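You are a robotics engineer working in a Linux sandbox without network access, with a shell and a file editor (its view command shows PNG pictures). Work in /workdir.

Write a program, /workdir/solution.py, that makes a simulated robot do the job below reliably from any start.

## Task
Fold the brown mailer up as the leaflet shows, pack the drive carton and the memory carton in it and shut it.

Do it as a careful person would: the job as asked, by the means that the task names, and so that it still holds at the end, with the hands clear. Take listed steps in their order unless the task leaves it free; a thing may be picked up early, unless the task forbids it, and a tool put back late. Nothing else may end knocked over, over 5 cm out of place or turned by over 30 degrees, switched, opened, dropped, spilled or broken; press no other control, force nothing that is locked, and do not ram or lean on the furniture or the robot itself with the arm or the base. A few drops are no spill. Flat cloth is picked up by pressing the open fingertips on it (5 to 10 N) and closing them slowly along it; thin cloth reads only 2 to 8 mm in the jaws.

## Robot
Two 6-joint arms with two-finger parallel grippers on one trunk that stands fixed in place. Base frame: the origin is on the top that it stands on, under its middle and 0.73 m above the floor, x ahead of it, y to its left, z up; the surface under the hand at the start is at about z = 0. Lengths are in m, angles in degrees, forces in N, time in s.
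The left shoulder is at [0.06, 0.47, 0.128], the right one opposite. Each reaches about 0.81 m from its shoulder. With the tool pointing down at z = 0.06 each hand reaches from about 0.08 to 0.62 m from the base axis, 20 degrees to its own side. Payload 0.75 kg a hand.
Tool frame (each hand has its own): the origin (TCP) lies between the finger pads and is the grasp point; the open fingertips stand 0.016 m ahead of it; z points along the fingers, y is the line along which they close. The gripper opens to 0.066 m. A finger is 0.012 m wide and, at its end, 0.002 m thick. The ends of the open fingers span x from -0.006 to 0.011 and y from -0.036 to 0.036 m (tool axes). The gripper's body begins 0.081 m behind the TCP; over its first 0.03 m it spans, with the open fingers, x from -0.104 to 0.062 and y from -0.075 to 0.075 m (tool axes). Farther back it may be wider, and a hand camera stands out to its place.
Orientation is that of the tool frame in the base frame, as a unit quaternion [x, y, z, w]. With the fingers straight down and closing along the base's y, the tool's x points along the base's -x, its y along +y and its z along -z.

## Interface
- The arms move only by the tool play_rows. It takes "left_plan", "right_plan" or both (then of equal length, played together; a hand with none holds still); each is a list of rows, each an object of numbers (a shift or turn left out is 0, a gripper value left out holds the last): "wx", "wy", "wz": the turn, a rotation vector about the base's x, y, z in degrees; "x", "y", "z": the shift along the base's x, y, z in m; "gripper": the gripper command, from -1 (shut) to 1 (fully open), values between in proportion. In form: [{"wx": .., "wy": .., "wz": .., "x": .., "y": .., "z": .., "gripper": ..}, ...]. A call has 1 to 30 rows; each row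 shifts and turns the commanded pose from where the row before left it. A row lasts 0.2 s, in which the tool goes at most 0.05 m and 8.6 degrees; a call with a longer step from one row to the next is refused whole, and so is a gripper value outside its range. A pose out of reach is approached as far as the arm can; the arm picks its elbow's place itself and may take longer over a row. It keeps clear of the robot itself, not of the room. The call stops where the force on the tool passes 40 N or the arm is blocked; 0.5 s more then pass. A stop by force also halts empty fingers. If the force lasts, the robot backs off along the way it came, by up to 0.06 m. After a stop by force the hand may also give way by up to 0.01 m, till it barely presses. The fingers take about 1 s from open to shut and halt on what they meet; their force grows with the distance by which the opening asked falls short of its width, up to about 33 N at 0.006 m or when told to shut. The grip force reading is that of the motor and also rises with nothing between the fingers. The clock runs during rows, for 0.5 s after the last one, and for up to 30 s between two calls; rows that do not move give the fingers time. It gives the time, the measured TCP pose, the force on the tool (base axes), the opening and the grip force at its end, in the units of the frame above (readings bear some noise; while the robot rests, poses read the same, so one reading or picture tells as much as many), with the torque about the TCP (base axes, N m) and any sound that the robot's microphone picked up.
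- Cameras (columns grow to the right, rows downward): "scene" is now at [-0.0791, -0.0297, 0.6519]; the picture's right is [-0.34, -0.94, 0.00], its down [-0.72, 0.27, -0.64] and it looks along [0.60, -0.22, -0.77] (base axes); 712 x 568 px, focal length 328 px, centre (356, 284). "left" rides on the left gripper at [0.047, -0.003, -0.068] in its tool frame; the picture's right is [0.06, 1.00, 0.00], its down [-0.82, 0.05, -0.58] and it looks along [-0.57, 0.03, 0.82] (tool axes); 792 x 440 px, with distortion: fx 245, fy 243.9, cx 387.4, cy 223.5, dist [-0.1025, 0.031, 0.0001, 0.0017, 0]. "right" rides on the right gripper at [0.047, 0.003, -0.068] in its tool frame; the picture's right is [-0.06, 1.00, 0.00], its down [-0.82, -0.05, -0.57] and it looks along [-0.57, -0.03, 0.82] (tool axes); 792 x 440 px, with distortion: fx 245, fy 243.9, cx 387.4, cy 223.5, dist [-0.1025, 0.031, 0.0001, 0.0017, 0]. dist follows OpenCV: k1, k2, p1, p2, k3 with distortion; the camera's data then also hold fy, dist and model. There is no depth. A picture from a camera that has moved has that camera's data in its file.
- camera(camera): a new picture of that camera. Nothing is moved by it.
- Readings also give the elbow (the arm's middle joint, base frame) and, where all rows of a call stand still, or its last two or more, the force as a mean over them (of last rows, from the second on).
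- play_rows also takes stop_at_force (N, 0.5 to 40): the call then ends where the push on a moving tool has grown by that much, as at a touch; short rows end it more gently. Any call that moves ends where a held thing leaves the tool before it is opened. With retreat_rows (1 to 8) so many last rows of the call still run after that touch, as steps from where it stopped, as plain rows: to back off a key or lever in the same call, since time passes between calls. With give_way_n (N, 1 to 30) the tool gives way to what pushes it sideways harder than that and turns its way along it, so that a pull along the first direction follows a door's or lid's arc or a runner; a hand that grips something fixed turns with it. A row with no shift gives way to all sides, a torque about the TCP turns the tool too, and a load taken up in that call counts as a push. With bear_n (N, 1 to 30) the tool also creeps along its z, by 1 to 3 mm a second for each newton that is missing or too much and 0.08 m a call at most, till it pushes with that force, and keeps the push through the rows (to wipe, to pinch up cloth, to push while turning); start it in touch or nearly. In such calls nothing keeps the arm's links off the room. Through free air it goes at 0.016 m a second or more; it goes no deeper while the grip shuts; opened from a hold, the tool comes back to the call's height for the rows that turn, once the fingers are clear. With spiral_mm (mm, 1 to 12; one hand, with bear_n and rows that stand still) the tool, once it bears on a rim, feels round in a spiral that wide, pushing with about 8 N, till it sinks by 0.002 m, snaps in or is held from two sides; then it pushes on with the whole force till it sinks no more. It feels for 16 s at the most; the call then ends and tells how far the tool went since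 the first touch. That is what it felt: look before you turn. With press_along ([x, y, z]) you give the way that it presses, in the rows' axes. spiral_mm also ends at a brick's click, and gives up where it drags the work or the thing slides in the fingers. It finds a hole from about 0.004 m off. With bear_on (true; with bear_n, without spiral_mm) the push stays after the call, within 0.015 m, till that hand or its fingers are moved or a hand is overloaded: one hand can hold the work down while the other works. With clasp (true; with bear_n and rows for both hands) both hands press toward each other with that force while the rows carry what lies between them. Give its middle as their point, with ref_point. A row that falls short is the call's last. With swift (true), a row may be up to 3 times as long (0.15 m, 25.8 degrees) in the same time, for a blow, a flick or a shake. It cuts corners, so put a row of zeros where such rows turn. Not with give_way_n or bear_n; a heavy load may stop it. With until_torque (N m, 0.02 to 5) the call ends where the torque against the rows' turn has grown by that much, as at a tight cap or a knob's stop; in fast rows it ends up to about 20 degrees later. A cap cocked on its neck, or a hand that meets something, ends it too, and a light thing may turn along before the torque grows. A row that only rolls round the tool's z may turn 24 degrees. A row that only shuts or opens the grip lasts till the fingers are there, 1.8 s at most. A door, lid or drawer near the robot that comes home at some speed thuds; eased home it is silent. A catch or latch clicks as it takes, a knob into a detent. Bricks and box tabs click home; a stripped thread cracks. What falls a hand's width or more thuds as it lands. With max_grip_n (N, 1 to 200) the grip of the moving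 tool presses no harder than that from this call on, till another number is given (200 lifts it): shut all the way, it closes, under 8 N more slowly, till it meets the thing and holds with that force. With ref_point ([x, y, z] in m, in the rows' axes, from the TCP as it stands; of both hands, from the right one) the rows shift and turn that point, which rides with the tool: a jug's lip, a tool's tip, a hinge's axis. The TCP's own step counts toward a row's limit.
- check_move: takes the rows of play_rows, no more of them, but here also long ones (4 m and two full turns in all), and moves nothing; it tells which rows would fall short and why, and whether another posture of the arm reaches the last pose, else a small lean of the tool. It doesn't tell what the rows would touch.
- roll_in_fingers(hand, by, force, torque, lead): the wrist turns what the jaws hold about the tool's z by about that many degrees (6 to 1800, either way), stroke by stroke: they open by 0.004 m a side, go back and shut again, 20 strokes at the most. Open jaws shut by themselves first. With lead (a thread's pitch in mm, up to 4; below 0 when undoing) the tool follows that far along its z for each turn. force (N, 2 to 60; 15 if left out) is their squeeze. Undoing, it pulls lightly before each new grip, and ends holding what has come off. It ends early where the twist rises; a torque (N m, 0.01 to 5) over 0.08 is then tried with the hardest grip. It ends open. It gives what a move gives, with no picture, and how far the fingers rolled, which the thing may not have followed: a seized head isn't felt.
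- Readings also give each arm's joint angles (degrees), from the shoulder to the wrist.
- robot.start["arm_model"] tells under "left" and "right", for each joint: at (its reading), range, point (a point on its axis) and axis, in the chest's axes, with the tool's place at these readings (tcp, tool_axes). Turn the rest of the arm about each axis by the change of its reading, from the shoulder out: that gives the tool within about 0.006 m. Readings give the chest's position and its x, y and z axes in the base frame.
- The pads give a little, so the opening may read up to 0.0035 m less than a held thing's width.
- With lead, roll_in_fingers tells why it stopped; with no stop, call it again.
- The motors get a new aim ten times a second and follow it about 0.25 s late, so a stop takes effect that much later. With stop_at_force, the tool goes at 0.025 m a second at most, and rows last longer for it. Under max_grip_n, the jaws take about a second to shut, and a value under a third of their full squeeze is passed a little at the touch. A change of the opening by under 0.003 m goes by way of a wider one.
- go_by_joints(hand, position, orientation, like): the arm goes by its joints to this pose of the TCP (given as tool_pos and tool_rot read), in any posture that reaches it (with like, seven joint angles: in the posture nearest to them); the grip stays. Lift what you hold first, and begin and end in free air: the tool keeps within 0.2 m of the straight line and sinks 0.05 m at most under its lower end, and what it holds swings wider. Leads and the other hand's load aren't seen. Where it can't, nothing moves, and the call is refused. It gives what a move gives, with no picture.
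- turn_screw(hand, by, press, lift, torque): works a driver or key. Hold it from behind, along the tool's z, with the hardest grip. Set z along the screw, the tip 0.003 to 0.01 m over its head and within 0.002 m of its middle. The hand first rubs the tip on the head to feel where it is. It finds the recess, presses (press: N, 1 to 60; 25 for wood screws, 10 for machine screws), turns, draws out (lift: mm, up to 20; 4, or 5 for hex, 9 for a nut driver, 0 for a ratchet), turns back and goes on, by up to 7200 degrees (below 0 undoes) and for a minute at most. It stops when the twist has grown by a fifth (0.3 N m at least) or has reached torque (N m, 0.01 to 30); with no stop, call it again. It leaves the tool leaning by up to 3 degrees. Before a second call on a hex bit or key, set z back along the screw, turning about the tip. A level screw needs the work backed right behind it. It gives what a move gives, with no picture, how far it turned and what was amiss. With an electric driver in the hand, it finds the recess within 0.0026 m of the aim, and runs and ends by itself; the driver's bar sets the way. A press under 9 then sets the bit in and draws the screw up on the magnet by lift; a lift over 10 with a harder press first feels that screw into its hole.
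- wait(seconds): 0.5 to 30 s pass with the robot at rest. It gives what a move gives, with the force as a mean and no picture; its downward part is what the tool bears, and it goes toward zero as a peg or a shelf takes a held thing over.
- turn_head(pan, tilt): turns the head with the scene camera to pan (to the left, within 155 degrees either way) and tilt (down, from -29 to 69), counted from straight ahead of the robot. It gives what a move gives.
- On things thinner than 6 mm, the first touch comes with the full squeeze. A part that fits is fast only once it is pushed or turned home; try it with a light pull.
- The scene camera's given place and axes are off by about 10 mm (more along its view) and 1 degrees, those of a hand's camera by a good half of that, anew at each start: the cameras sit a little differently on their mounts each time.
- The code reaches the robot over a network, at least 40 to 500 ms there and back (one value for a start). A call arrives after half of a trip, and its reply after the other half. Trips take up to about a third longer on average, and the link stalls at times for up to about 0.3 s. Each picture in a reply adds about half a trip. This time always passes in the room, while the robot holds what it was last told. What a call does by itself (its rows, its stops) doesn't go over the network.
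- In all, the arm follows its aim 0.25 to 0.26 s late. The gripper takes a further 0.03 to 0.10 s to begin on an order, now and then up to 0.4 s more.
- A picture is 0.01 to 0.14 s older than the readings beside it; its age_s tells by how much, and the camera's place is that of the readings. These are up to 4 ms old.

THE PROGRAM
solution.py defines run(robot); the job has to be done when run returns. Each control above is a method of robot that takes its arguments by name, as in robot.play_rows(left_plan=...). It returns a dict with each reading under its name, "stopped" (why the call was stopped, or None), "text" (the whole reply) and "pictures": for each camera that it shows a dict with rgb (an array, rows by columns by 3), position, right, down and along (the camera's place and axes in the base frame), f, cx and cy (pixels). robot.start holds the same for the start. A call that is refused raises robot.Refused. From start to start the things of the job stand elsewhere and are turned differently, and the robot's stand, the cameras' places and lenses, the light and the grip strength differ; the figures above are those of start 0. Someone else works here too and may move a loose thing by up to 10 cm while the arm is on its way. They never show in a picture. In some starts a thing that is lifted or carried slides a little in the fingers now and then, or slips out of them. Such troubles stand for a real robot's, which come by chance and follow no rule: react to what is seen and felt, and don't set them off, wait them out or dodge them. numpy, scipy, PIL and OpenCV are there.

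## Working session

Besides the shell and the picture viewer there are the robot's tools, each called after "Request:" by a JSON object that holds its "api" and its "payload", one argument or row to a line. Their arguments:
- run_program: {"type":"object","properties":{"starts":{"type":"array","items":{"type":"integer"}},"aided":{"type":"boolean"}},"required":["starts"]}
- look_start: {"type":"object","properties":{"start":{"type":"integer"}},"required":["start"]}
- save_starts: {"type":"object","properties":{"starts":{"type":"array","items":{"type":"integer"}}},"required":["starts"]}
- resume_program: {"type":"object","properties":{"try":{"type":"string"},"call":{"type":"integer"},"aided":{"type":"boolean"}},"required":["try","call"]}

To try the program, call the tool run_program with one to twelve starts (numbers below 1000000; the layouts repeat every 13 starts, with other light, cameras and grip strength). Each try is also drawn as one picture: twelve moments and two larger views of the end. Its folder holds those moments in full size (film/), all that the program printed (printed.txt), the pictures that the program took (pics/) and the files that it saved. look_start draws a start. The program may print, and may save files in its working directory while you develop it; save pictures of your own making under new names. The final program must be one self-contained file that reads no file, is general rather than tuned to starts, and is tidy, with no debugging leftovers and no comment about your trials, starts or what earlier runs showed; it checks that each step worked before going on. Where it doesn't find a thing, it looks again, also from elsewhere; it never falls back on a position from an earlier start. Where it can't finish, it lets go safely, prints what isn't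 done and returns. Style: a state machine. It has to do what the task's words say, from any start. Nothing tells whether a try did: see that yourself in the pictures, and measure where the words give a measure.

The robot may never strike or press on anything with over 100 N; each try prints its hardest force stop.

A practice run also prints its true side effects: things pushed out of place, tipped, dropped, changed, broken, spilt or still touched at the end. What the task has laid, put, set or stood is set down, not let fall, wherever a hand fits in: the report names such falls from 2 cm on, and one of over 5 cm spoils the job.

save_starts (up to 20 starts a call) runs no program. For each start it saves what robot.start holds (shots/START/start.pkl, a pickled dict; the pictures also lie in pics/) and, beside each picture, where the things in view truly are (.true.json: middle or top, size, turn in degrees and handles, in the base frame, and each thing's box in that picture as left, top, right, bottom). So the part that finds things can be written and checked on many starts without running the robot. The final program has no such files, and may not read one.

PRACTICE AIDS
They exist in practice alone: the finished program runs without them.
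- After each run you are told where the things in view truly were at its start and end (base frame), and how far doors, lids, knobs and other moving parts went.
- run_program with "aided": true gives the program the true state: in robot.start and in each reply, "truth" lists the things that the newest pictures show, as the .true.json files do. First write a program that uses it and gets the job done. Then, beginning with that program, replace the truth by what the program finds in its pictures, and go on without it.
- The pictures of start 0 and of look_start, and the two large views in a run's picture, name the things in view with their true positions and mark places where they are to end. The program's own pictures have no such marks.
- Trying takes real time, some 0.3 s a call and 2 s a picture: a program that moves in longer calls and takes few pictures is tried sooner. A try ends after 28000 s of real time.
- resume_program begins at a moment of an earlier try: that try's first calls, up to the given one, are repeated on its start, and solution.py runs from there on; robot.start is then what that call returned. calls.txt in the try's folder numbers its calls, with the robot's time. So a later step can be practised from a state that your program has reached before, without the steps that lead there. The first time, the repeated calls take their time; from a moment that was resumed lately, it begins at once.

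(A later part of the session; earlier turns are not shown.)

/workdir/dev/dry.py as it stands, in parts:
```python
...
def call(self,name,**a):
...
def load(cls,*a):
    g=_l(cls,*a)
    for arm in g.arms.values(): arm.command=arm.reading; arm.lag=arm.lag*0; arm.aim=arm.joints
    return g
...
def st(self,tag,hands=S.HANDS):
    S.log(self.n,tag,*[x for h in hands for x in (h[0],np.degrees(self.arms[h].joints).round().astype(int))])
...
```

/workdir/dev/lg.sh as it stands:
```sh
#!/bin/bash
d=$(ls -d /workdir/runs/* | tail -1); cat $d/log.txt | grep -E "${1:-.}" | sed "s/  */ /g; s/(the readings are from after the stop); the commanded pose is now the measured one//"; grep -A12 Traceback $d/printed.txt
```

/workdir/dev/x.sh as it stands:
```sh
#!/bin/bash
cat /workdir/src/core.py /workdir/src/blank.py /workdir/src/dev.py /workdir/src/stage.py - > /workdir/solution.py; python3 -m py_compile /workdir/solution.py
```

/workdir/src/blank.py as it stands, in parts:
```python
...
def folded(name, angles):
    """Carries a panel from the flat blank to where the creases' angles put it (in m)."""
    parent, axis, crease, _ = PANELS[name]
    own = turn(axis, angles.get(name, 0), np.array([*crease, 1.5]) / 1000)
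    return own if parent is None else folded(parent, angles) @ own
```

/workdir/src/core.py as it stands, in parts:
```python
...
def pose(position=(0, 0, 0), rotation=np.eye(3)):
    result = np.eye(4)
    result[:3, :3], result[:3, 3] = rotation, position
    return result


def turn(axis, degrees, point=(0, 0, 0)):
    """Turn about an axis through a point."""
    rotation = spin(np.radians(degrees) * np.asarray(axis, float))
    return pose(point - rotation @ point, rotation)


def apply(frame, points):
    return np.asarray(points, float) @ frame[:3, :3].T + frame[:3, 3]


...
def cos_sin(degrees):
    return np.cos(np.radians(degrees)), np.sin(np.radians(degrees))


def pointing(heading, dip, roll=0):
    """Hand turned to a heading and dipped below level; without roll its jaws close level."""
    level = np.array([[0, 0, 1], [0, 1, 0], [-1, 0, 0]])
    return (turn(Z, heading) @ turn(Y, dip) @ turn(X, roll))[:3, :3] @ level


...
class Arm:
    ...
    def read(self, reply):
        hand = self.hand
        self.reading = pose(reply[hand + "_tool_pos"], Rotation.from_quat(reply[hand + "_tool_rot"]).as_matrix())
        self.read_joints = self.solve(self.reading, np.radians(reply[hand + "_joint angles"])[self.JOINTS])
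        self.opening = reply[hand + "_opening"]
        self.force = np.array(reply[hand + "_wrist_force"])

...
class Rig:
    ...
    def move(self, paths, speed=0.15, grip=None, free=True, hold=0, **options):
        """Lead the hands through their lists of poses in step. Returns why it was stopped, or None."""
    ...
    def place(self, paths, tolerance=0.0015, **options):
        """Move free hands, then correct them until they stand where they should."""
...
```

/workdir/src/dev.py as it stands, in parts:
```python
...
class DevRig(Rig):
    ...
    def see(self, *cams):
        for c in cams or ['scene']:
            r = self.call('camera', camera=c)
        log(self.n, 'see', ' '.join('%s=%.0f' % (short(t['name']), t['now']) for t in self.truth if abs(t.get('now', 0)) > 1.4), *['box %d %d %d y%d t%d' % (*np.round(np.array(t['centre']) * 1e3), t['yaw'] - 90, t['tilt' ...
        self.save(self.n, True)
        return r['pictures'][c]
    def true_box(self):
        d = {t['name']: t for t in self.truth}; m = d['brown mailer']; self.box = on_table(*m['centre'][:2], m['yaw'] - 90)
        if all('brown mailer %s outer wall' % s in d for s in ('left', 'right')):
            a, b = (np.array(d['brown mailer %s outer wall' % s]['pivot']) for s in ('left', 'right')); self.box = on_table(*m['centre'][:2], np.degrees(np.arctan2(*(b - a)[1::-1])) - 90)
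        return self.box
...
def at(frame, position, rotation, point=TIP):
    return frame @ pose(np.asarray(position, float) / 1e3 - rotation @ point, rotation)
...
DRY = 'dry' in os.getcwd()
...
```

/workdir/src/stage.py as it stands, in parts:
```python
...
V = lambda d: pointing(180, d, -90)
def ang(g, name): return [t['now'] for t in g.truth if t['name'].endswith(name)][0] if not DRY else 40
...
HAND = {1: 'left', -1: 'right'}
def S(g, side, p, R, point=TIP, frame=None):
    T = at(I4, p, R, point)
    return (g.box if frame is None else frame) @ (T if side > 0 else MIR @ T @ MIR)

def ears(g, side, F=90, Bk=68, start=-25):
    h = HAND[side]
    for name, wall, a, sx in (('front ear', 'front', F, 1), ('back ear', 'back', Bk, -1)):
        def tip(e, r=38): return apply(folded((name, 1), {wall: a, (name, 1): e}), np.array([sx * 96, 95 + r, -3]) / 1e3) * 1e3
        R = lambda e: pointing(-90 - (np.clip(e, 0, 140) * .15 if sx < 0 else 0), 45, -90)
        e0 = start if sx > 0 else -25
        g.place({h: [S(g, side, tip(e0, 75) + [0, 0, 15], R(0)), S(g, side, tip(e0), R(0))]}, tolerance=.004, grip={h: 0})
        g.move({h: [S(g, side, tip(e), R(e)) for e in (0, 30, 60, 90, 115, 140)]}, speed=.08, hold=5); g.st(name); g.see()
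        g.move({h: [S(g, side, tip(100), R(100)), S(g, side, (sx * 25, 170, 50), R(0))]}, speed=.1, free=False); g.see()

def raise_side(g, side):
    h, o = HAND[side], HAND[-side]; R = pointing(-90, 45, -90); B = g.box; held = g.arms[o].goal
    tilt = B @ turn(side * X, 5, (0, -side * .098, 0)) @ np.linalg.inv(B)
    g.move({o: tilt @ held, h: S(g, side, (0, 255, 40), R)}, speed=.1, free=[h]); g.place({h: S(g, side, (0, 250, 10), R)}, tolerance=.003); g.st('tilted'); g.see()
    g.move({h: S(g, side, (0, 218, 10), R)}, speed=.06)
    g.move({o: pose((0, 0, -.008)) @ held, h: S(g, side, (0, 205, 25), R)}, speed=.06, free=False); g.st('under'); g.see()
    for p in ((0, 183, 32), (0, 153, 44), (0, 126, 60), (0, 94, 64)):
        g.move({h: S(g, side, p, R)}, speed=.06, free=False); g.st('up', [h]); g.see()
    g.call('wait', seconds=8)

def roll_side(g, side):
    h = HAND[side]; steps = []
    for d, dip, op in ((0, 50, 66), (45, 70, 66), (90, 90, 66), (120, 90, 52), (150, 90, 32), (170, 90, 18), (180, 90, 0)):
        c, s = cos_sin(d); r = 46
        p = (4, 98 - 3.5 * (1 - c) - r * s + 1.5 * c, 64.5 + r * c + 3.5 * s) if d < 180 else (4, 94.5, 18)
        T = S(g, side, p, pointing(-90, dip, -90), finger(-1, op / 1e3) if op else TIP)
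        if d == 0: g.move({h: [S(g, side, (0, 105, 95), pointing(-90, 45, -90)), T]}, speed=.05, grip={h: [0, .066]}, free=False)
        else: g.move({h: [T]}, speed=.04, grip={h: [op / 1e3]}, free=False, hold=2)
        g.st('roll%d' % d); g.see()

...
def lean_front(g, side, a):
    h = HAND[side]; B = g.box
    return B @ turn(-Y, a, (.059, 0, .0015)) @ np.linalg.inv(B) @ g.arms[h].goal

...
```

Request:
{"api": "resume_program", "payload": {
  "try": "runs/035_start8",
  "call": 78,
  "aided": true
}}

```text
start 8: the program ran to its end; ended at 168 s after 27 calls; force stops 0; side effects: mailer is still touched; mailer front is still touched; picture: runs/039_start8/film.png
truly, at the start (base frame, m): brown mailer middle [0.331, 0.002, 0.002], turned 82.0 degrees; drive carton middle [0.315, -0.391, 0.013], turned 81.0 degrees; brown mailer inside top [0.327, 0.003, 0.003], turned 82.0 degrees; memory carton middle [0.216, -0.375, 0.013], turned 81.0 degrees; order tray middle [0.266, -0.383, 0.006], turned 81.0 degrees; brown mailer right inner wall middle [0.357, 0.2, 0.002], turned to 0.0 degrees (shut 90.0, open 0.0); brown mailer left inner wall middle [0.304, -0.195, 0.002], turned to 0.0 degrees (shut 90.0, open 0.0); brown mailer left wall top middle [0.309, -0.161, 0.002], turned to 0.0 degrees (shut 90.0, open 0.0); brown mailer right wall top middle [0.353, 0.166, 0.002], turned to 0.0 degrees (shut 90.0, open 0.0); brown mailer left outer wall middle [0.313, -0.127, 0.002], turned to -0.0 degrees (shut 90.0, open 0.0); brown mailer right outer wall middle [0.348, 0.131, 0.002], turned to -0.0 degrees (shut 90.0, open 0.0); brown mailer left front ear middle [0.403, -0.13, 0.002], turned to -0.0 degrees (shut 90.0, open 0.0);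 brown mailer right front ear middle [0.435, 0.11, 0.002], turned to -0.0 degrees (shut 90.0, open 0.0); brown mailer right back ear middle [0.259, 0.134, 0.002], turned to 0.0 degrees (shut 90.0, open 0.0); brown mailer left back ear middle [0.226, -0.106, 0.002], turned to 0.0 degrees (shut 90.0, open 0.0)
truly, at the end (base frame, m): brown mailer middle [0.266, 0.084, 0.002], turned 80.0 degrees; drive carton middle [0.315, -0.391, 0.013], turned 81.0 degrees; brown mailer inside top [0.262, 0.085, 0.003], turned 80.0 degrees; memory carton middle [0.216, -0.375, 0.013], turned 81.0 degrees; brown mailer front wall middle [0.325, 0.074, 0.033], turned to 88.8 degrees (shut 90.0, open 0.0); brown mailer left inner wall middle [0.233, -0.112, 0.002], turned to 0.0 degrees (shut 90.0, open 0.0); brown mailer left wall top middle [0.238, -0.079, 0.002], turned to 0.0 degrees (shut 90.0, open 0.0); brown mailer right front ear middle [0.325, 0.189, 0.032], turned to 45.7 degrees (shut 90.0, open 0.0); brown mailer left outer wall middle [0.244, -0.044, 0.002], turned to 0.0 degrees (shut 90.0, open 0.0); brown mailer left back ear middle [0.202, -0.015, 0.037], turned to 60.9 degrees (shut 90.0, open 0.0); brown mailer right outer wall middle [0.287, 0.212, 0.002], turned to 0.1 degrees (shut 90.0, open 0.0); brown mailer left front ear middle [0.283, -0.022, 0.032], turned to 75.7 degrees (shut 90.0, open 0.0); brown mailer left lid wing middle [0.153, -0.009, 0.117], turned to 1.1 degrees (shut 90.0, open 0.0); brown mailer back wall middle [0.198, 0.095, 0.032], turned to 72.4 degrees (shut 90.0, open 0.0); brown mailer right wall top middle [0.293, 0.247, 0.002], turned to 0.0 degrees (shut 90.0, open 0.0); brown mailer right back ear middle [0.219, 0.215, 0.03],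 turned to 0.1 degrees (shut 90.0, open 0.0)
truly, parts that move: brown mailer right inner wall turns from 90 (shut) to 0 (open) degrees: 0 at the start, 0 to 0 on the way, -0 at the end; brown mailer left inner wall turns from 90 (shut) to 0 (open) degrees: 0 at the start, 0 to 0 on the way, 0 at the end; brown mailer left wall top turns from 90 (shut) to 0 (open) degrees: 0 at the start, 0 to 0 on the way, 0 at the end; brown mailer right wall top turns from 90 (shut) to 0 (open) degrees: 0 at the start, 0 to 0 on the way, 0 at the end; brown mailer left outer wall turns from 90 (shut) to 0 (open) degrees: -0 at the start, -0 to 0.1 on the way, 0 at the end; brown mailer right outer wall turns from 90 (shut) to 0 (open) degrees: -0 at the start, -0 to 0.9 on the way, 0.1 at the end; brown mailer left front ear turns from 90 (shut) to 0 (open) degrees: -0 at the start, -28.8 to 142.5 on the way, 75.7 at the end; brown mailer right front ear turns from 90 (shut) to 0 (open) degrees: -0 at the start, -0 to 45.8 on the way, 45.7 at the end
```

```bash
cd /workdir; dev/lg.sh; python3 dev/m.py - 3 1.3 s-5~:180,180,540,400
```

```text
81 see F=89 l.fe=46 B=72 r.fe=-29 box 290 79 2 y0 t0
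86 see l.fe=46 F=48 r.fe=-14 B=72 box 263 85 4 y-10 t2
90 pinch L [59.7 40.8 3.5] e [2.7 0.8 2.5] F [13 -9 0] o2.1 R [ 135.1 -264.4 130. ] e [15.7 -0.2 -0. ] F [-3 -2 1] o0.1
91 see F=88 l.fe=46 B=73 r.fe=-18 box 266 84 2 y-9 t0
91 held L [57. 40.6 3.5] e [2.7 0.8 2.5] F [12 -9 0] o2.1 R [ 129. -265.4 130. ] e [15.7 -0.4 -0. ] F [-3 -2 1] o0.1
96 front ear L [56.7 40.5 3.3] e [2.4 0.6 6.3] F [1 1 9] o2.1 R [ 31.1 -67.4 36.8] e [ 0. 1.4 -1.7] F [ -8 -13 4] o0.1
97 see r.fe=142 F=89 l.fe=46 B=73 box 266 84 2 y-9 t0
99 see F=89 l.fe=46 r.fe=76 B=73 box 266 84 2 y-9 t0
102 back ear L [56.4 40.3 3.1] e [2.1 0.5 6. ] F [ 1 0 10] o2.1 R [-41.5 -84.5 30.4] e [ 5.5 -15.7 -15.9] F [ -5 -16 3] o0.1
103 see r.be=116 F=89 r.fe=76 l.fe=46 B=73 box 266 84 2 y-10 t0
105 see F=89 l.fe=46 r.be=61 r.fe=76 B=72 box 266 84 2 y-10 t0
(1404, 572)
```

View /workdir/pics/a.png

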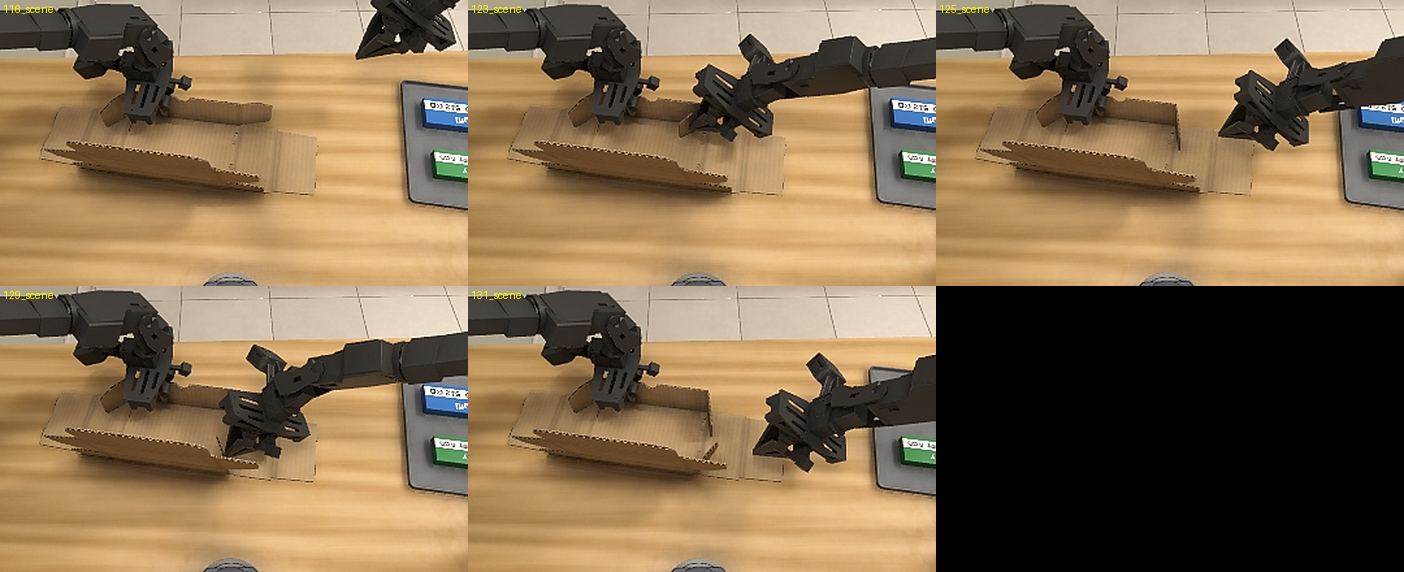

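```bash
cd /workdir; python3 - <<'E'
s=open('src/stage.py').read()
i=s.index('def raise_side'); j=s.index('def roll_side')
s=s[:i]+'''def raise_side(g, side):
    h, o = HAND[side], HAND[-side]; R = pointing(-90, 47, -90); B = g.box; upright = g.arms[o].goal; held = lean_front(g, -side, -20)
    tilt = B @ turn(side * X, 6, (0, -side * .098, 0)) @ np.linalg.inv(B)
    g.move({o: pose((0, 0, .004)) @ tilt @ upright, h: S(g, side, (20, 255, 50), R)}, speed=.1, free=[h]); g.place({h: S(g, side, (20, 250, 12), R)}, tolerance=.003); g.st('tilted'); g.see()
    g.move({h: S(g, side, (20, 220, 12), R)}, speed=.06)
    g.move({o: held, h: S(g, side, (20, 205, 27), R)}, speed=.06, free=False); g.st('under'); g.see()
    for p in ((20, 183, 32), (20, 153, 44), (10, 126, 58), (0, 96, 60)):
        g.move({h: S(g, side, p, R)}, speed=.06, free=False); g.st('up', [h]); g.see()
    g.move({o: upright}, speed=.06, free=False); g.see()

'''+s[j:]
open('src/stage.py','w').write(s)
E
dev/x.sh <<'E'
def run(robot):
    g=DevRig.load(robot,39,105); B=g.true_box()
    raise_side(g,-1); g.true_box()
    if not DRY and ang(g,'left outer wall')<70: return
    roll_side(g,-1)
E
python3 dev/dry.py v
```

```text
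107 tilted l [ 50  22  99   6  55 127] r [ 44   2 146 102  25 -41]
109 under l [ 47  37  78  13  81 123] r [ 50   4 138  93  21 -27]
110 up r [ 52   6 134  88  19 -20]
111 up r [ 55   8 127  76  18  -5]
112 up r [ 58   9 122  63  17  11]
113 up r [ 62  13 117  55  16  22]
115 roll0 l [ 52  26  95   1  59 133] r [ 60   6 118  37  22  39]
116 roll45 l [ 52  26  95   1  59 133] r [64 17 94  7 50 70]
117 WARN gap 18
117 roll90 l [ 52  26  95   1  59 133] r [67 34 67  0 79 76]
118 WARN gap 14
118 roll120 l [ 52  26  95   1  59 133] r [67 36 68  0 76 76]
119 WARN gap 12
119 roll150 l [ 52  26  95   1  59 133] r [67 36 72  0 72 76]
120 WARN gap 17
120 roll170 l [ 52  26  95   1  59 133] r [67 35 75  0 70 76]
121 WARN gap 18
121 roll180 l [ 52  26  95   1  59 133] r [67 35 76  0 69 76]
```

Request:
{"api": "resume_program", "payload": {
  "try": "runs/039_start8",
  "call": 105,
  "aided": true
}}

```text
start 8: the program ran to its end; ended at 198 s after 31 calls; force stops 0; side effects: mailer is still touched; mailer front is still touched; mailer left side is still touched; mailer left inner is still touched; picture: runs/040_start8/film.png
truly, at the start (base frame, m): brown mailer middle [0.331, 0.002, 0.002], turned 82.0 degrees; drive carton middle [0.315, -0.391, 0.013], turned 81.0 degrees; brown mailer inside top [0.327, 0.003, 0.003], turned 82.0 degrees; memory carton middle [0.216, -0.375, 0.013], turned 81.0 degrees; order tray middle [0.266, -0.383, 0.006], turned 81.0 degrees; brown mailer right inner wall middle [0.357, 0.2, 0.002], turned to 0.0 degrees (shut 90.0, open 0.0); brown mailer left inner wall middle [0.304, -0.195, 0.002], turned to 0.0 degrees (shut 90.0, open 0.0); brown mailer left wall top middle [0.309, -0.161, 0.002], turned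 to 0.0 degrees (shut 90.0, open 0.0); brown mailer right wall top middle [0.353, 0.166, 0.002], turned to 0.0 degrees (shut 90.0, open 0.0); brown mailer left outer wall middle [0.313, -0.127, 0.002], turned to -0.0 degrees (shut 90.0, open 0.0); brown mailer right outer wall middle [0.348, 0.131, 0.002], turned to -0.0 degrees (shut 90.0, open 0.0); brown mailer left front ear middle [0.403, -0.13, 0.002], turned to -0.0 degrees (shut 90.0, open 0.0); brown mailer right front ear middle [0.435, 0.11, 0.002], turned to -0.0 degrees (shut 90.0, open 0.0); brown mailer right back ear middle [0.259, 0.134, 0.002], turned to 0.0 degrees (shut 90.0, open 0.0); brown mailer left back ear middle [0.226, -0.106, 0.002], turned to 0.0 degrees (shut 90.0, open 0.0)
truly, at the end (base frame, m): brown mailer middle [0.264, 0.084, 0.002], turned 81.0 degrees; drive carton middle [0.315, -0.391, 0.013], turned 81.0 degrees; brown mailer inside top [0.26, 0.084, 0.003], turned 81.0 degrees; memory carton middle [0.216, -0.375, 0.013], turned 81.0 degrees; brown mailer left inner wall middle [0.253, 0.013, 0.054], turned to 108.2 degrees (shut 90.0, open 0.0); brown mailer left wall top middle [0.248, -0.013, 0.068], turned to 16.2 degrees (shut 90.0, open 0.0); brown mailer left outer wall middle [0.248, -0.014, 0.033], turned to 89.5 degrees (shut 90.0, open 0.0); brown mailer left front ear middle [0.282, -0.016, 0.032], turned to 89.5 degrees (shut 90.0, open 0.0); brown mailer front wall middle [0.323, 0.074, 0.033], turned to 89.0 degrees (shut 90.0, open 0.0); brown mailer left back ear middle [0.202, -0.003, 0.04], turned to 89.3 degrees (shut 90.0, open 0.0); brown mailer right front ear middle [0.323, 0.189, 0.032], turned to 45.6 degrees (shut 90.0, open 0.0); brown mailer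 right outer wall middle [0.285, 0.212, 0.002], turned to 0.2 degrees (shut 90.0, open 0.0); brown mailer back wall middle [0.193, 0.095, 0.031], turned to 66.2 degrees (shut 90.0, open 0.0); brown mailer left lid wing middle [0.14, -0.008, 0.113], turned to 1.0 degrees (shut 90.0, open 0.0); brown mailer right wall top middle [0.291, 0.246, 0.002], turned to 1.1 degrees (shut 90.0, open 0.0); brown mailer lid middle [0.158, 0.101, 0.112], turned to 0.0 degrees (shut 90.0, open 0.0)
truly, parts that move: brown mailer right inner wall turns from 90 (shut) to 0 (open) degrees: 0 at the start, 0 to 0 on the way, 0 at the end; brown mailer left inner wall turns from 90 (shut) to 0 (open) degrees: 0 at the start, 0 to 108.2 on the way, 108.2 at the end; brown mailer left wall top turns from 90 (shut) to 0 (open) degrees: 0 at the start, 0 to 43 on the way, 16.2 at the end; brown mailer right wall top turns from 90 (shut) to 0 (open) degrees: 0 at the start, 0 to 1.3 on the way, 1.1 at the end; brown mailer left outer wall turns from 90 (shut) to 0 (open) degrees: -0 at the start, -0.6 to 90.4 on the way, 89.5 at the end; brown mailer right outer wall turns from 90 (shut) to 0 (open) degrees: -0 at the start, -0 to 2.2 on the way, 0.2 at the end; brown mailer left front ear turns from 90 (shut) to 0 (open) degrees: -0 at the start, -28.8 to 142.3 on the way, 89.5 at the end; brown mailer right front ear turns from 90 (shut) to 0 (open) degrees: -0 at the start, -0 to 45.8 on the way, 45.6 at the end
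```

```bash
cd /workdir; dev/lg.sh; python3 dev/m.py - 4 1.2 s-14~:220,180,520,380
```

```text
108 tilted L [55.8 41.9 8.4] e [1.7 1.8 1.3] F [ 10 -10 -2] o2.0 R [ 21.7 -248.3 12.9] e [1.7 1.7 0.9] F [ -6 -10 2] o0.1
109 see F=89 l.fe=46 l.S=2 B=73 r.fe=76 r.be=60 box 265 85 9 y-10 t3
111 under L [62.9 50.7 2.6] e [10.1 10.6 3.6] F [-13 20 4] o1.8 R [ 21.1 -209.8 24.6] e [ 1.1 -4.8 -2.4] F [ -2 -17 -3] o0.1
112 see F=70 r.in=17 l.fe=46 r.top=13 r.fe=76 B=73 r.be=60 box 273 94 2 y-11 t0
113 up R [ 18.3 -184.3 30. ] e [-1.7 -1.3 -2. ] F [ -5 -14 2] o0.1
114 see r.in=39 F=70 r.top=11 l.fe=46 r.S=9 r.fe=76 r.be=60 B=73 box 268 87 2 y-10 t0
115 up R [ 19.7 -156.3 39.6] e [-0.3 -3.3 -4.4] F [ -4 -15 4] o0.1
116 see r.in=32 r.top=9 F=70 r.S=31 l.fe=46 r.fe=76 r.be=60 B=73 box 268 87 2 y-10 t0
117 up R [ 17.8 -129.5 59.9] e [ 7.8 -3.5 1.9] F [ -1 -18 8] o0.1
118 see r.in=19 F=70 r.S=58 r.fe=76 l.fe=46 r.be=74 B=66 box 269 90 2 y-11 t0
119 up R [ 0.5 -100.4 54.3] e [ 0.5 -4.4 -5.7] F [ -4 -15 2] o0.1
120 see r.S=86 r.in=18 F=69 r.fe=88 r.be=87 l.fe=46 B=66 box 267 88 2 y-11 t0
122 see r.S=87 r.in=18 F=89 r.fe=89 r.be=88 l.fe=46 B=66 box 267 87 2 y-11 t0
123 roll0 L [56.5 40.8 3.8] e [3.9 2.4 6.8] F [11 -6 1] o1.9 R [ 4.8 -130.6 78. ] e [ 0.8 -5.1 -10.6] F [ 3 13 -6] o66.3
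124 see r.top=3 r.in=20 F=89 r.S=81 l.fe=46 r.fe=89 r.be=85 B=66 box 267 87 2 y-11 t0
125 roll45 L [56.2 40.9 3.5] e [3.6 2.5 6.5] F [ 9 -5 1] o1.9 R [ 7. -103.5 81.8] e [ 3. -6. -6.1] F [ -4 -20 -2] o66.0
126 see r.top=13 r.in=40 F=89 r.S=90 r.fe=90 l.fe=46 r.be=92 B=66 box 267 87 2 y-10 t0
127 roll90 L [56.1 41.1 3.5] e [3.5 2.7 6.5] F [ 8 -3 2] o1.9 R [ 7.8 -88.5 64.4] e [ 3.8 -6. -3.6] F [ -4 -24 0] o66.1
128 see r.top=43 r.in=58 F=89 r.S=90 r.fe=90 r.be=96 l.fe=46 B=66 box 267 87 2 y-10 t0
129 roll120 L [55.9 41. 3.5] e [3.2 2.6 6.4] F [ 7 -3 1] o1.9 R [ 8. -83.1 49.3] e [ 4. -3.9 4.8] F [ 2 6 16] o52.4
130 see r.top=26 r.in=94 r.S=90 r.fe=90 F=89 r.be=93 l.fe=46 B=66 box 267 87 2 y-10 t0
131 roll150 L [55.1 40.3 3.6] e [2.5 1.9 6.5] F [ 6 -3 0] o1.9 R [ 7.8 -81.6 46.9] e [ 3.8 2.6 20.5] F [ 3 17 33] o39.7
132 see r.in=106 r.top=18 r.S=90 r.fe=90 F=89 r.be=89 l.fe=46 B=66 box 266 85 2 y-10 t0
133 roll170 L [54.9 40. 3.6] e [2.2 1.6 6.5] F [ 5 -2 1] o1.9 R [ 8. -82.7 47.6] e [ 4. 8.9 27.8] F [ 3 29 23] o37.7
134 see r.in=108 r.top=16 r.S=90 r.fe=90 F=89 r.be=89 l.fe=46 B=66 box 265 85 2 y-10 t0
135 roll180 L [53.7 38.7 3.4] e [1. 0.3 6.4] F [ 4 -4 -1] o1.9 R [ 7.6 -84.4 47.6] e [ 3.6 10.1 29.6] F [ 3 30 24] o37.4
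136 see r.in=108 r.top=16 r.S=90 r.fe=90 F=89 r.be=89 l.fe=46 B=66 box 264 84 2 y-9 t0
(1440, 960)
```

View /workdir/pics/a.png

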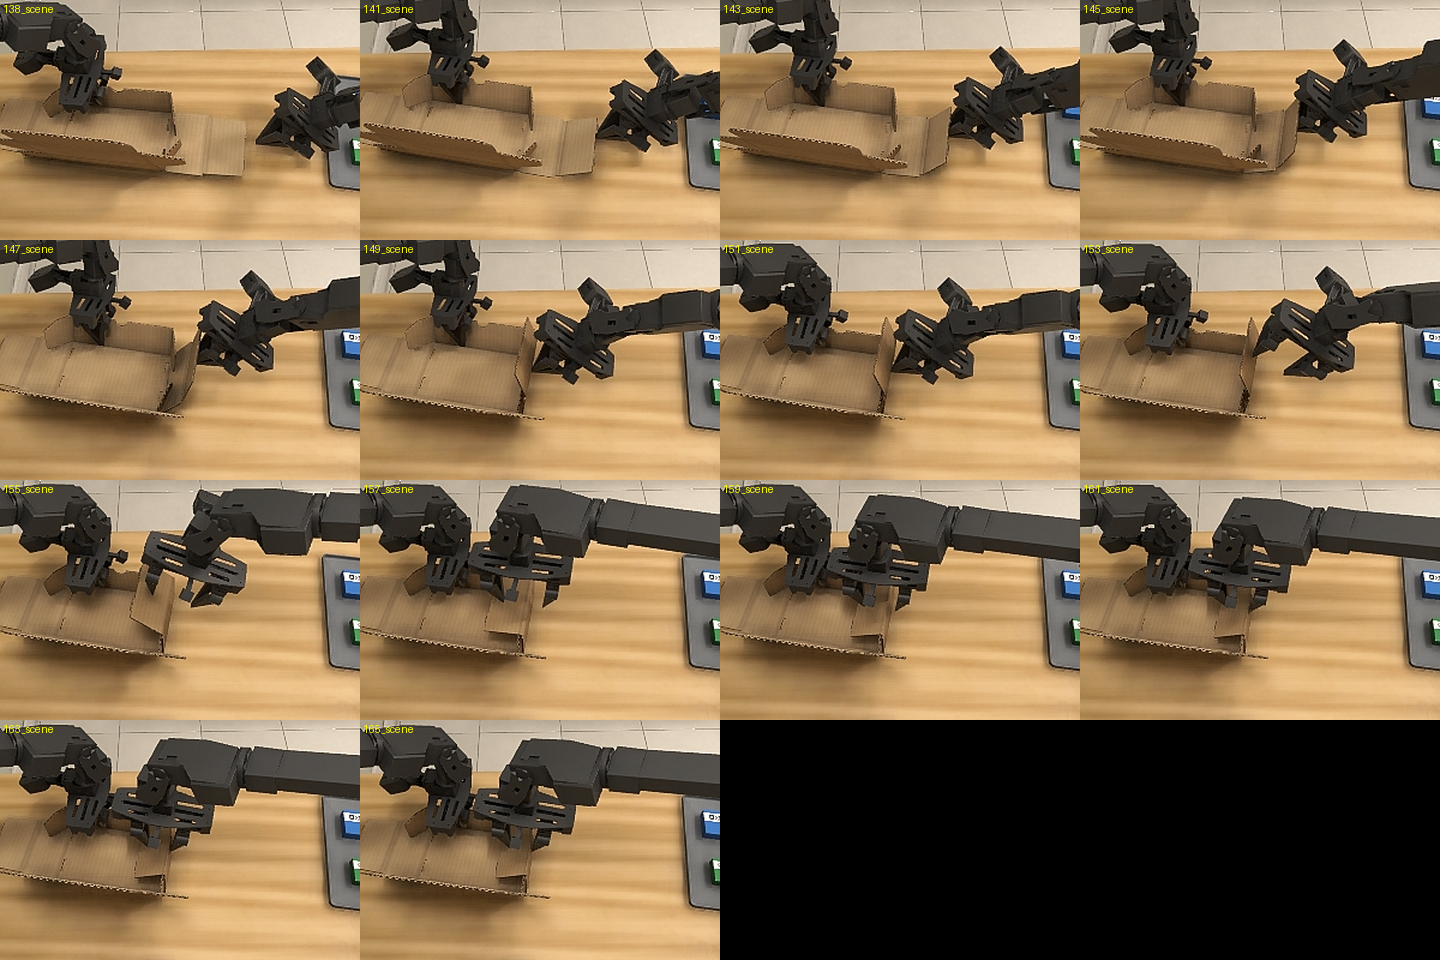

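```bash
cd /workdir; dev/x.sh <<'E'
def run(robot):
    g=DevRig.load(robot,35,72); B=g.box; y,h=44,3
    def J(b, push=0, lean=None):
        F = turn(-Y, b, (-.059, 0, .0015)); p = apply(F, np.array([59 - push, y, 1.5]) / 1e3) * 1e3; d = lean or max(90, b)
        return at(B, p + h * np.array([cos_sin(d)[0], 0, cos_sin(d)[1]]), V(d))
    for i in range(4): g.call('wait',seconds=30)
    g.see()
    for b0, b1, push in ((145, 90, 6), (90, 75, 4), (75,60,4), (60, 0, 0)):
        g.move({'left': [J(b, push) for b in np.linspace(b0, b1, 4)[1:]]}, speed=.08, free=False); g.see()
    for t in (5,20): g.call('wait',seconds=t); g.see()
    B=g.true_box(); H=pointing(45,45,90)
    def P(a): return at(B,apply(folded('back',{'back':a}),np.array([-112,-70,-3])/1e3)*1e3,H)
    g.move({'left':lean_front(g,1,-25)},free=False,speed=.05)
    g.place({'right':[at(B,(-190,-200,90),H),P(45)]},grip={'right':0},tolerance=.004); g.st('behind')
    for a,t in ((85,1),(100,1),(120,1),(120,20)):
        g.move({'right':[P(70),P(a)]},speed=.06,free=False); g.call('wait',seconds=t); g.st('push%d'%a,['right']); g.see()
        g.move({'right':[P(70),P(50)]},speed=.06,free=False); g.see(); g.call('wait',seconds=10); g.see()
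E
python3 dev/dry.py v
```

```text
84 WARN right limit [ 80.  17. 116. -74.  25. 175.]
84 behind l [ 41  53  49  15  98 -52] r [ 80  18 116 -74  26 172]
85 WARN right limit [ 75.  16. 114. -67.  23. 175.]
86 push85 r [ 75  16 114 -67  24 172]
87 WARN right limit [ 80.  17. 116. -73.  25. 175.]
89 WARN right limit [ 73.  16. 113. -66.  22. 175.]
90 push100 r [ 73  17 113 -66  23 172]
91 WARN right limit [ 80.  17. 116. -73.  25. 175.]
93 WARN right limit [ 71.  18. 112. -66.  20. 175.]
94 push120 r [ 70  18 112 -67  21 172]
95 WARN right limit [ 80.  17. 116. -73.  25. 175.]
97 WARN right limit [ 71.  18. 112. -66.  20. 175.]
98 push120 r [ 70  18 112 -67  21 172]
99 WARN right limit [ 80.  17. 116. -73.  25. 175.]
```

```bash
cd /workdir; sed -i 's/H=pointing(45,45,90)/H=pointing(35,45,-90)/' solution.py; python3 dev/dry.py v
```

```text
84 behind l [ 41  53  49  15  98 -52] r [ 83  21 110 -67  36  13]
86 push85 r [ 79  19 109 -63  35   5]
90 push100 r [ 77  20 108 -63  33   3]
94 push120 r [ 74  21 107 -64  31   2]
98 push120 r [ 74  21 107 -64  31   2]
```

Request:
{"api": "resume_program", "payload": {
  "try": "runs/035_start8",
  "call": 72,
  "aided": true
}}

```text
start 8: the program ran to its end; ended at 371 s after 48 calls; force stops 0; side effects: mailer front is still touched; picture: runs/041_start8/film.png
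truly, at the start (base frame, m): brown mailer middle [0.331, 0.002, 0.002], turned 82.0 degrees; drive carton middle [0.315, -0.391, 0.013], turned 81.0 degrees; brown mailer inside top [0.327, 0.003, 0.003], turned 82.0 degrees; memory carton middle [0.216, -0.375, 0.013], turned 81.0 degrees; order tray middle [0.266, -0.383, 0.006], turned 81.0 degrees; brown mailer right inner wall middle [0.357, 0.2, 0.002], turned to 0.0 degrees (shut 90.0, open 0.0); brown mailer left inner wall middle [0.304, -0.195, 0.002], turned to 0.0 degrees (shut 90.0, open 0.0); brown mailer left wall top middle [0.309, -0.161, 0.002], turned to 0.0 degrees (shut 90.0, open 0.0); brown mailer right wall top middle [0.353, 0.166, 0.002], turned to 0.0 degrees (shut 90.0, open 0.0); brown mailer left outer wall middle [0.313, -0.127, 0.002], turned to -0.0 degrees (shut 90.0, open 0.0); brown mailer right outer wall middle [0.348, 0.131, 0.002], turned to -0.0 degrees (shut 90.0, open 0.0); brown mailer left front ear middle [0.403, -0.13, 0.002], turned to -0.0 degrees (shut 90.0, open 0.0); brown mailer right front ear middle [0.435, 0.11, 0.002], turned to -0.0 degrees (shut 90.0, open 0.0); brown mailer right back ear middle [0.259, 0.134, 0.002], turned to 0.0 degrees (shut 90.0, open 0.0); brown mailer left back ear middle [0.226, -0.106, 0.002], turned to 0.0 degrees (shut 90.0, open 0.0)
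truly, at the end (base frame, m): brown mailer middle [0.344, 0.063, 0.002], turned 90.0 degrees; drive carton middle [0.315, -0.391, 0.013], turned 81.0 degrees; brown mailer inside top [0.34, 0.063, 0.004], turned 90.0 degrees; memory carton middle [0.216, -0.375, 0.013], turned 81.0 degrees; brown mailer front wall middle [0.416, 0.063, 0.031], turned to 64.3 degrees (shut 90.0, open 0.0); brown mailer left back ear middle [0.281, -0.058, 0.034], turned to 0.2 degrees (shut 90.0, open 0.0); brown mailer right front ear middle [0.399, 0.176, 0.037], turned to 45.6 degrees (shut 90.0, open 0.0); brown mailer left lid wing middle [0.268, -0.047, 0.123], turned to 1.0 degrees (shut 90.0, open 0.0); brown mailer back wall middle [0.28, 0.063, 0.034], turned to 81.8 degrees (shut 90.0, open 0.0); brown mailer right outer wall middle [0.344, 0.193, 0.002], turned to 0.8 degrees (shut 90.0, open 0.0); brown mailer lid middle [0.268, 0.064, 0.122], turned to -0.0 degrees (shut 90.0, open 0.0); brown mailer left outer wall middle [0.344, -0.067, 0.004], turned to 0.1 degrees (shut 90.0, open 0.0); brown mailer right wall top middle [0.344, 0.228, 0.002], turned to -0.0 degrees (shut 90.0, open 0.0); brown mailer left wall top middle [0.344, -0.102, 0.004], turned to -0.0 degrees (shut 90.0, open 0.0); brown mailer right back ear middle [0.28, 0.184, 0.031], turned to 0.0 degrees (shut 90.0, open 0.0); brown mailer left front ear middle [0.423, -0.057, 0.027], turned to -16.8 degrees (shut 90.0, open 0.0)
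truly, parts that move: brown mailer right inner wall turns from 90 (shut) to 0 (open) degrees: 0 at the start, 0 to 0 on the way, -0 at the end; brown mailer left inner wall turns from 90 (shut) to 0 (open) degrees: 0 at the start, 0 to 0 on the way, 0 at the end; brown mailer left wall top turns from 90 (shut) to 0 (open) degrees: 0 at the start, 0 to 0 on the way, -0 at the end; brown mailer right wall top turns from 90 (shut) to 0 (open) degrees: 0 at the start, 0 to 0 on the way, -0 at the end; brown mailer left outer wall turns from 90 (shut) to 0 (open) degrees: -0 at the start, -1.6 to 0.1 on the way, 0.1 at the end; brown mailer right outer wall turns from 90 (shut) to 0 (open) degrees: -0 at the start, -2.2 to 1.1 on the way, 0.8 at the end; brown mailer left front ear turns from 90 (shut) to 0 (open) degrees: -0 at the start, -28.8 to -0 on the way, -16.8 at the end; brown mailer right front ear turns from 90 (shut) to 0 (open) degrees: -0 at the start, -0 to 45.8 on the way, 45.6 at the end
```

```bash
cd /workdir; dev/lg.sh
```

```text
77 see F=-23 l.fe=46 Lid=15 B=140 l.S=-2 r.fe=-29 l.be=-5 box 248 68 44 y-2 t156
79 see F=-2 l.fe=46 B=92 r.fe=-29 box 285 64 60 y-2 t92
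81 see F=11 l.fe=46 B=79 r.fe=-29 box 299 63 60 y-2 t79
83 see F=26 l.fe=46 B=69 r.fe=-29 box 315 63 55 y-2 t63
85 see F=86 l.fe=46 B=69 r.fe=-29 box 339 63 2 y-1 t1
87 see F=87 l.fe=46 B=69 r.fe=-29 box 339 63 2 y-1 t0
89 see F=88 l.fe=46 B=69 r.fe=-29 box 339 63 2 y-1 t0
92 behind L [60.7 43.5 3.6] e [ 1.9 1.2 -1.3] F [-18 14 1] o2.0 R [-100.4 -68.9 33.4] e [-0.7 1.1 -2.4] F [ 2 11 -7] o0.1
94 push85 R [-68.4 -69.6 50.3] e [-0.3 0.4 -3.6] F [-2 0 -7] o0.1
95 see F=64 l.fe=46 B=86 r.fe=-24 box 342 63 4 y-1 t1
97 see F=64 l.fe=46 B=82 r.fe=-24 box 342 63 4 y-1 t1
99 see F=64 l.fe=46 B=82 r.fe=-24 box 343 63 3 y-1 t1
101 push100 R [-57.1 -69.4 48.9] e [-2.9 0.6 -5.5] F [-4 -8 0] o0.1
102 see F=64 l.fe=46 B=93 box 343 63 3 y-1 t1
104 see F=64 l.fe=46 B=82 r.fe=-21 box 343 63 3 y-1 t1
106 see F=64 l.fe=46 B=82 r.fe=-21 box 343 63 3 y-1 t1
108 push120 R [-41.9 -69.1 48.3] e [-5.5 0.9 -1.3] F [ -6 -13 2] o0.1
109 see F=64 B=110 l.fe=46 box 344 63 3 y0 t1
111 see F=64 l.fe=46 B=82 r.fe=-18 box 344 63 3 y0 t1
113 see F=64 l.fe=46 B=82 r.fe=-18 box 344 63 3 y0 t1
115 push120 R [-38. -67.1 51.1] e [-1.6 2.9 1.4] F [-3 -4 2] o0.1
116 see F=64 B=111 l.fe=46 box 344 63 2 y0 t1
118 see F=64 l.fe=46 B=82 r.fe=-16 box 344 63 2 y0 t0
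120 see F=64 l.fe=46 B=82 r.fe=-17 box 344 63 2 y0 t1
```

```bash
cd /workdir; cat >> src/stage.py <<'E'

def nudge_back(g, side, to=96):
    h = HAND[side]; H = pointing(-35, 45, 90)
    def P(a): return S(g, side, apply(folded('back', {'back': a}), np.array([-112, 72, -3]) / 1e3) * 1e3, H)
    g.move({h: [S(g, side, (-40, 215, 60), pointing(-70, 48, -90)), S(g, side, (-130, 200, 50), pointing(-50, 45, -90))]})
    H = pointing(-40, 45, -90)
    g.place({h: [S(g, side, (-130, 120, 35), H), P(45)]}, tolerance=.004)
    g.move({h: [P(70), P(to)]}, speed=.06, hold=2); g.st('nudge', [h]); g.see()
    g.move({h: [P(60), S(g, side, (-130, 120, 35), H), S(g, side, (-110, 220, 60), pointing(-60, 47, -90))]}, speed=.12, free=False); g.see()
E
python3 - <<'E'
s=open('/workdir/src/stage.py').read()
s=s.replace("""speed=.08, hold=5); g.st(name); g.see()
""","""speed=.08); g.place({h: S(g, side, tip(140), R(140))}, tolerance=.004); g.st(name); g.see()
""").replace("def ears(g, side, F=90, Bk=68, start=-25):","def ears(g, side, F=90, Bk=73, start=-25, which='fb'):").replace("        def tip(e, r=38)","        if name[0] not in which: continue\n        def tip(e, r=38)").replace("e0 = start if sx > 0 else -25","e0 = start")
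s=s.replace("    h = HAND[side]; H = pointing(-35, 45, 90)\n","    h = HAND[side]\n")
open('/workdir/src/stage.py','w').write(s)
E
dev/x.sh <<'E'
def run(robot):
    g=DevRig.load(robot,39,105); B=g.true_box()
    ears(g,-1,start=20,which='b'); g.true_box(); nudge_back(g,-1); g.true_box()
    raise_side(g,-1); g.true_box()
    if not DRY and (ang(g,'left outer wall')<70 or ang(g,'back wall')<76): return
    roll_side(g,-1)
E
python3 dev/dry.py v
```

```text
106 WARN right pitch 7
107 WARN right pitch 6
108 back ear l [ 52  26  95   1  59 133] r [ 62  20 109  66  30  -4]
109 WARN right pitch 13
110 WARN right pitch 2
112 nudge r [ 89  22 104 121 -44   9]
114 WARN right pitch 0
115 tilted l [ 50  22  99   6  55 127] r [ 44   2 146 102  25 -41]
117 under l [ 47  37  78  13  81 123] r [ 50   4 138  93  21 -27]
118 up r [ 52   6 134  88  19 -20]
119 up r [ 55   8 127  76  18  -5]
120 up r [ 58   9 122  63  17  11]
121 up r [ 62  13 117  55  16  22]
123 roll0 l [ 52  26  95   1  59 133] r [ 60   6 118  37  22  39]
124 roll45 l [ 52  26  95   1  59 133] r [64 17 94  7 50 70]
125 WARN gap 18
125 roll90 l [ 52  26  95   1  59 133] r [67 34 67  0 79 76]
126 WARN gap 14
126 roll120 l [ 52  26  95   1  59 133] r [67 36 68  0 76 76]
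127 WARN gap 12
127 roll150 l [ 52  26  95   1  59 133] r [67 36 72  0 72 76]
128 WARN gap 17
128 roll170 l [ 52  26  95   1  59 133] r [67 35 75  0 70 76]
129 WARN gap 18
129 roll180 l [ 52  26  95   1  59 133] r [67 35 76  0 69 76]
```

```bash
cd /workdir; python3 - <<'E'
s=open('/workdir/src/stage.py').read()
s=s.replace("R = lambda e: pointing(-90 - (np.clip(e, 0, 140) * .15 if sx < 0 else 0), 45, -90)","R = lambda e: pointing(-90, 45, -90) if sx > 0 else pointing(-112 - np.clip(e, 0, 140) * .05, 50, -90)")
i=s.index('def nudge_back')
s=s[:i]+'''def nudge_back(g, side, to=96):
    h = HAND[side]; H = pointing(-90, 62, -90)
    def P(a, y=122): return S(g, side, apply(folded(('wing', 1), {'back': a}), np.array([-190, y, -3]) / 1e3) * 1e3, H)
    g.move({h: [P(90, 190), P(55, 180)]})
    g.place({h: P(55)}, tolerance=.005)
    g.move({h: [P(75), P(to)]}, speed=.08, hold=2); g.st('nudge', [h]); g.see()
    g.move({h: [P(75, 135), P(75, 190), P(110, 200)]}, speed=.12, free=False); g.see()
'''
open('/workdir/src/stage.py','w').write(s)
E
dev/x.sh <<'E'
def run(robot):
    g=DevRig.load(robot,39,105); B=g.true_box()
    ears(g,-1,start=20,which='b'); g.true_box(); nudge_back(g,-1); g.true_box()
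    raise_side(g,-1); g.true_box()
    if not DRY and (ang(g,'left outer wall')<70 or ang(g,'back wall')<76): return
    roll_side(g,-1)
E
python3 dev/dry.py v | head -8
```

```text
108 back ear l [ 52  26  95   1  59 133] r [ 61  23 102  51  38   4]
112 nudge r [ 70   4 106   7  43  75]
115 tilted l [ 50  22  99   6  55 127] r [ 44   2 146 102  25 -41]
117 under l [ 47  37  78  13  81 123] r [ 50   4 138  93  21 -27]
118 up r [ 52   6 134  88  19 -20]
119 up r [ 55   8 127  76  18  -5]
120 up r [ 58   9 122  63  17  11]
121 up r [ 62  13 117  55  16  22]
```

Request:
{"api": "resume_program", "payload": {
  "try": "runs/039_start8",
  "call": 105,
  "aided": true
}}

```text
start 8: the program ran to its end; ended at 200 s after 28 calls; force stops 0; side effects: mailer is still touched; mailer front is still touched; mailer left side is still touched; picture: runs/042_start8/film.png
truly, at the start (base frame, m): brown mailer middle [0.331, 0.002, 0.002], turned 82.0 degrees; drive carton middle [0.315, -0.391, 0.013], turned 81.0 degrees; brown mailer inside top [0.327, 0.003, 0.003], turned 82.0 degrees; memory carton middle [0.216, -0.375, 0.013], turned 81.0 degrees; order tray middle [0.266, -0.383, 0.006], turned 81.0 degrees; brown mailer right inner wall middle [0.357, 0.2, 0.002], turned to 0.0 degrees (shut 90.0, open 0.0); brown mailer left inner wall middle [0.304, -0.195, 0.002], turned to 0.0 degrees (shut 90.0, open 0.0); brown mailer left wall top middle [0.309, -0.161, 0.002], turned to 0.0 degrees (shut 90.0, open 0.0); brown mailer right wall top middle [0.353, 0.166, 0.002], turned to 0.0 degrees (shut 90.0, open 0.0); brown mailer left outer wall middle [0.313, -0.127, 0.002], turned to -0.0 degrees (shut 90.0, open 0.0); brown mailer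 right outer wall middle [0.348, 0.131, 0.002], turned to -0.0 degrees (shut 90.0, open 0.0); brown mailer left front ear middle [0.403, -0.13, 0.002], turned to -0.0 degrees (shut 90.0, open 0.0); brown mailer right front ear middle [0.435, 0.11, 0.002], turned to -0.0 degrees (shut 90.0, open 0.0); brown mailer right back ear middle [0.259, 0.134, 0.002], turned to 0.0 degrees (shut 90.0, open 0.0); brown mailer left back ear middle [0.226, -0.106, 0.002], turned to 0.0 degrees (shut 90.0, open 0.0)
truly, at the end (base frame, m): brown mailer middle [0.267, 0.087, 0.002], turned 79.0 degrees; drive carton middle [0.315, -0.391, 0.013], turned 81.0 degrees; brown mailer inside top [0.263, 0.088, 0.003], turned 79.0 degrees; memory carton middle [0.216, -0.375, 0.013], turned 81.0 degrees; brown mailer left wall top middle [0.247, -0.01, 0.068], turned to 0.9 degrees (shut 90.0, open 0.0); brown mailer left outer wall middle [0.247, -0.01, 0.033], turned to 88.9 degrees (shut 90.0, open 0.0); brown mailer left inner wall middle [0.249, -0.002, 0.101], turned to 16.5 degrees (shut 90.0, open 0.0); brown mailer front wall middle [0.325, 0.075, 0.033], turned to 89.1 degrees (shut 90.0, open 0.0); brown mailer left back ear middle [0.206, 0.002, 0.038], turned to 89.1 degrees (shut 90.0, open 0.0); brown mailer right front ear middle [0.329, 0.19, 0.032], turned to 45.6 degrees (shut 90.0, open 0.0); brown mailer right outer wall middle [0.292, 0.215, 0.002], turned to 0.2 degrees (shut 90.0, open 0.0); brown mailer left lid wing middle [0.152, -0.002, 0.117], turned to 1.4 degrees (shut 90.0, open 0.0); brown mailer back wall middle [0.199, 0.101, 0.032], turned to 72.1 degrees (shut 90.0, open 0.0); brown mailer right wall top middle [0.299, 0.249, 0.002], turned to 1.0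 degrees (shut 90.0, open 0.0); brown mailer right back ear middle [0.224, 0.219, 0.03], turned to 0.2 degrees (shut 90.0, open 0.0); brown mailer lid middle [0.173, 0.106, 0.116], turned to 0.4 degrees (shut 90.0, open 0.0)
truly, parts that move: brown mailer right inner wall turns from 90 (shut) to 0 (open) degrees: 0 at the start, 0 to 0 on the way, 0 at the end; brown mailer left inner wall turns from 90 (shut) to 0 (open) degrees: 0 at the start, 0 to 37.5 on the way, 16.5 at the end; brown mailer left wall top turns from 90 (shut) to 0 (open) degrees: 0 at the start, 0 to 13.1 on the way, 0.9 at the end; brown mailer right wall top turns from 90 (shut) to 0 (open) degrees: 0 at the start, 0 to 1.1 on the way, 1 at the end; brown mailer left outer wall turns from 90 (shut) to 0 (open) degrees: -0 at the start, -0.3 to 88.9 on the way, 88.9 at the end; brown mailer right outer wall turns from 90 (shut) to 0 (open) degrees: -0 at the start, -0 to 2.3 on the way, 0.2 at the end; brown mailer left front ear turns from 90 (shut) to 0 (open) degrees: -0 at the start, -0 to 89.5 on the way, 89.5 at the end; brown mailer right front ear turns from 90 (shut) to 0 (open) degrees: -0 at the start, -0 to 45.7 on the way, 45.6 at the end
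```

```bash
cd /workdir; dev/lg.sh
```

```text
108 back ear L [56.5 40.6 3.1] e [2.4 0.5 6. ] F [ 1 0 10] o2.0 R [-42.5 -69. 44.4] e [ 0.6 -0.2 -0.6] F [-1 -9 2] o0.1
109 see r.be=136 F=89 l.fe=46 r.fe=76 B=70 box 266 84 2 y-10 t0
111 see F=89 l.fe=46 r.be=72 r.fe=76 B=70 box 266 84 2 y-10 t0
114 nudge R [ -51.9 -120.4 133.3] e [-2.1 1.6 1. ] F [ -4 -15 -5] o0.1
115 see r.lid wing=6 F=89 l.fe=46 r.be=72 B=92 Lid=7 r.fe=76 box 266 84 2 y-10 t0
117 see F=89 l.fe=46 r.lid wing=2 B=82 r.fe=76 r.be=72 box 266 84 2 y-10 t0
119 tilted L [55.1 41.7 8.3] e [1. 1.5 1.2] F [ 12 -11 -2] o2.0 R [ 20.8 -252.5 13.2] e [ 0.8 -2.5 1.2] F [2 3 5] o0.1
120 see F=89 l.fe=46 l.S=2 B=82 r.fe=76 box 264 85 9 y-10 t3
122 under L [63.8 51.5 2.4] e [10.9 11.3 3.5] F [-13 20 4] o1.8 R [ 21.2 -208.6 24.1] e [ 1.2 -3.6 -2.9] F [ -2 -20 -2] o0.1
123 see F=71 r.in=17 l.fe=46 r.top=13 r.fe=76 B=79 r.be=72 box 274 95 2 y-12 t0
124 up R [ 19.1 -182.4 29.3] e [-0.9 0.6 -2.7] F [ -6 -14 3] o0.1
125 see r.in=38 F=70 r.top=12 l.fe=46 r.S=10 r.fe=76 r.be=72 B=77 box 267 87 2 y-10 t0
126 up R [ 19.9 -154.2 37.4] e [-0.1 -1.2 -6.6] F [ -5 -22 6] o0.1
127 see r.top=10 r.in=31 F=70 r.S=31 r.fe=76 l.fe=46 r.be=72 B=77 box 268 88 2 y-10 t0
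128 up R [ 18.9 -127. 59.1] e [ 8.9 -1. 1.1] F [ 1 -21 8] o0.1
129 see r.in=18 F=70 r.S=58 r.fe=76 l.fe=46 r.be=77 B=73 box 271 93 2 y-12 t0
130 up R [ -0.5 -98.8 50.9] e [-0.5 -2.8 -9.1] F [ -3 -16 4] o0.1
131 see r.S=88 r.in=16 F=70 r.fe=89 r.be=89 l.fe=46 B=72 box 267 87 2 y-11 t0
133 see r.S=89 r.in=16 r.fe=90 F=89 r.be=89 l.fe=46 B=72 box 267 87 2 y-11 t0
```

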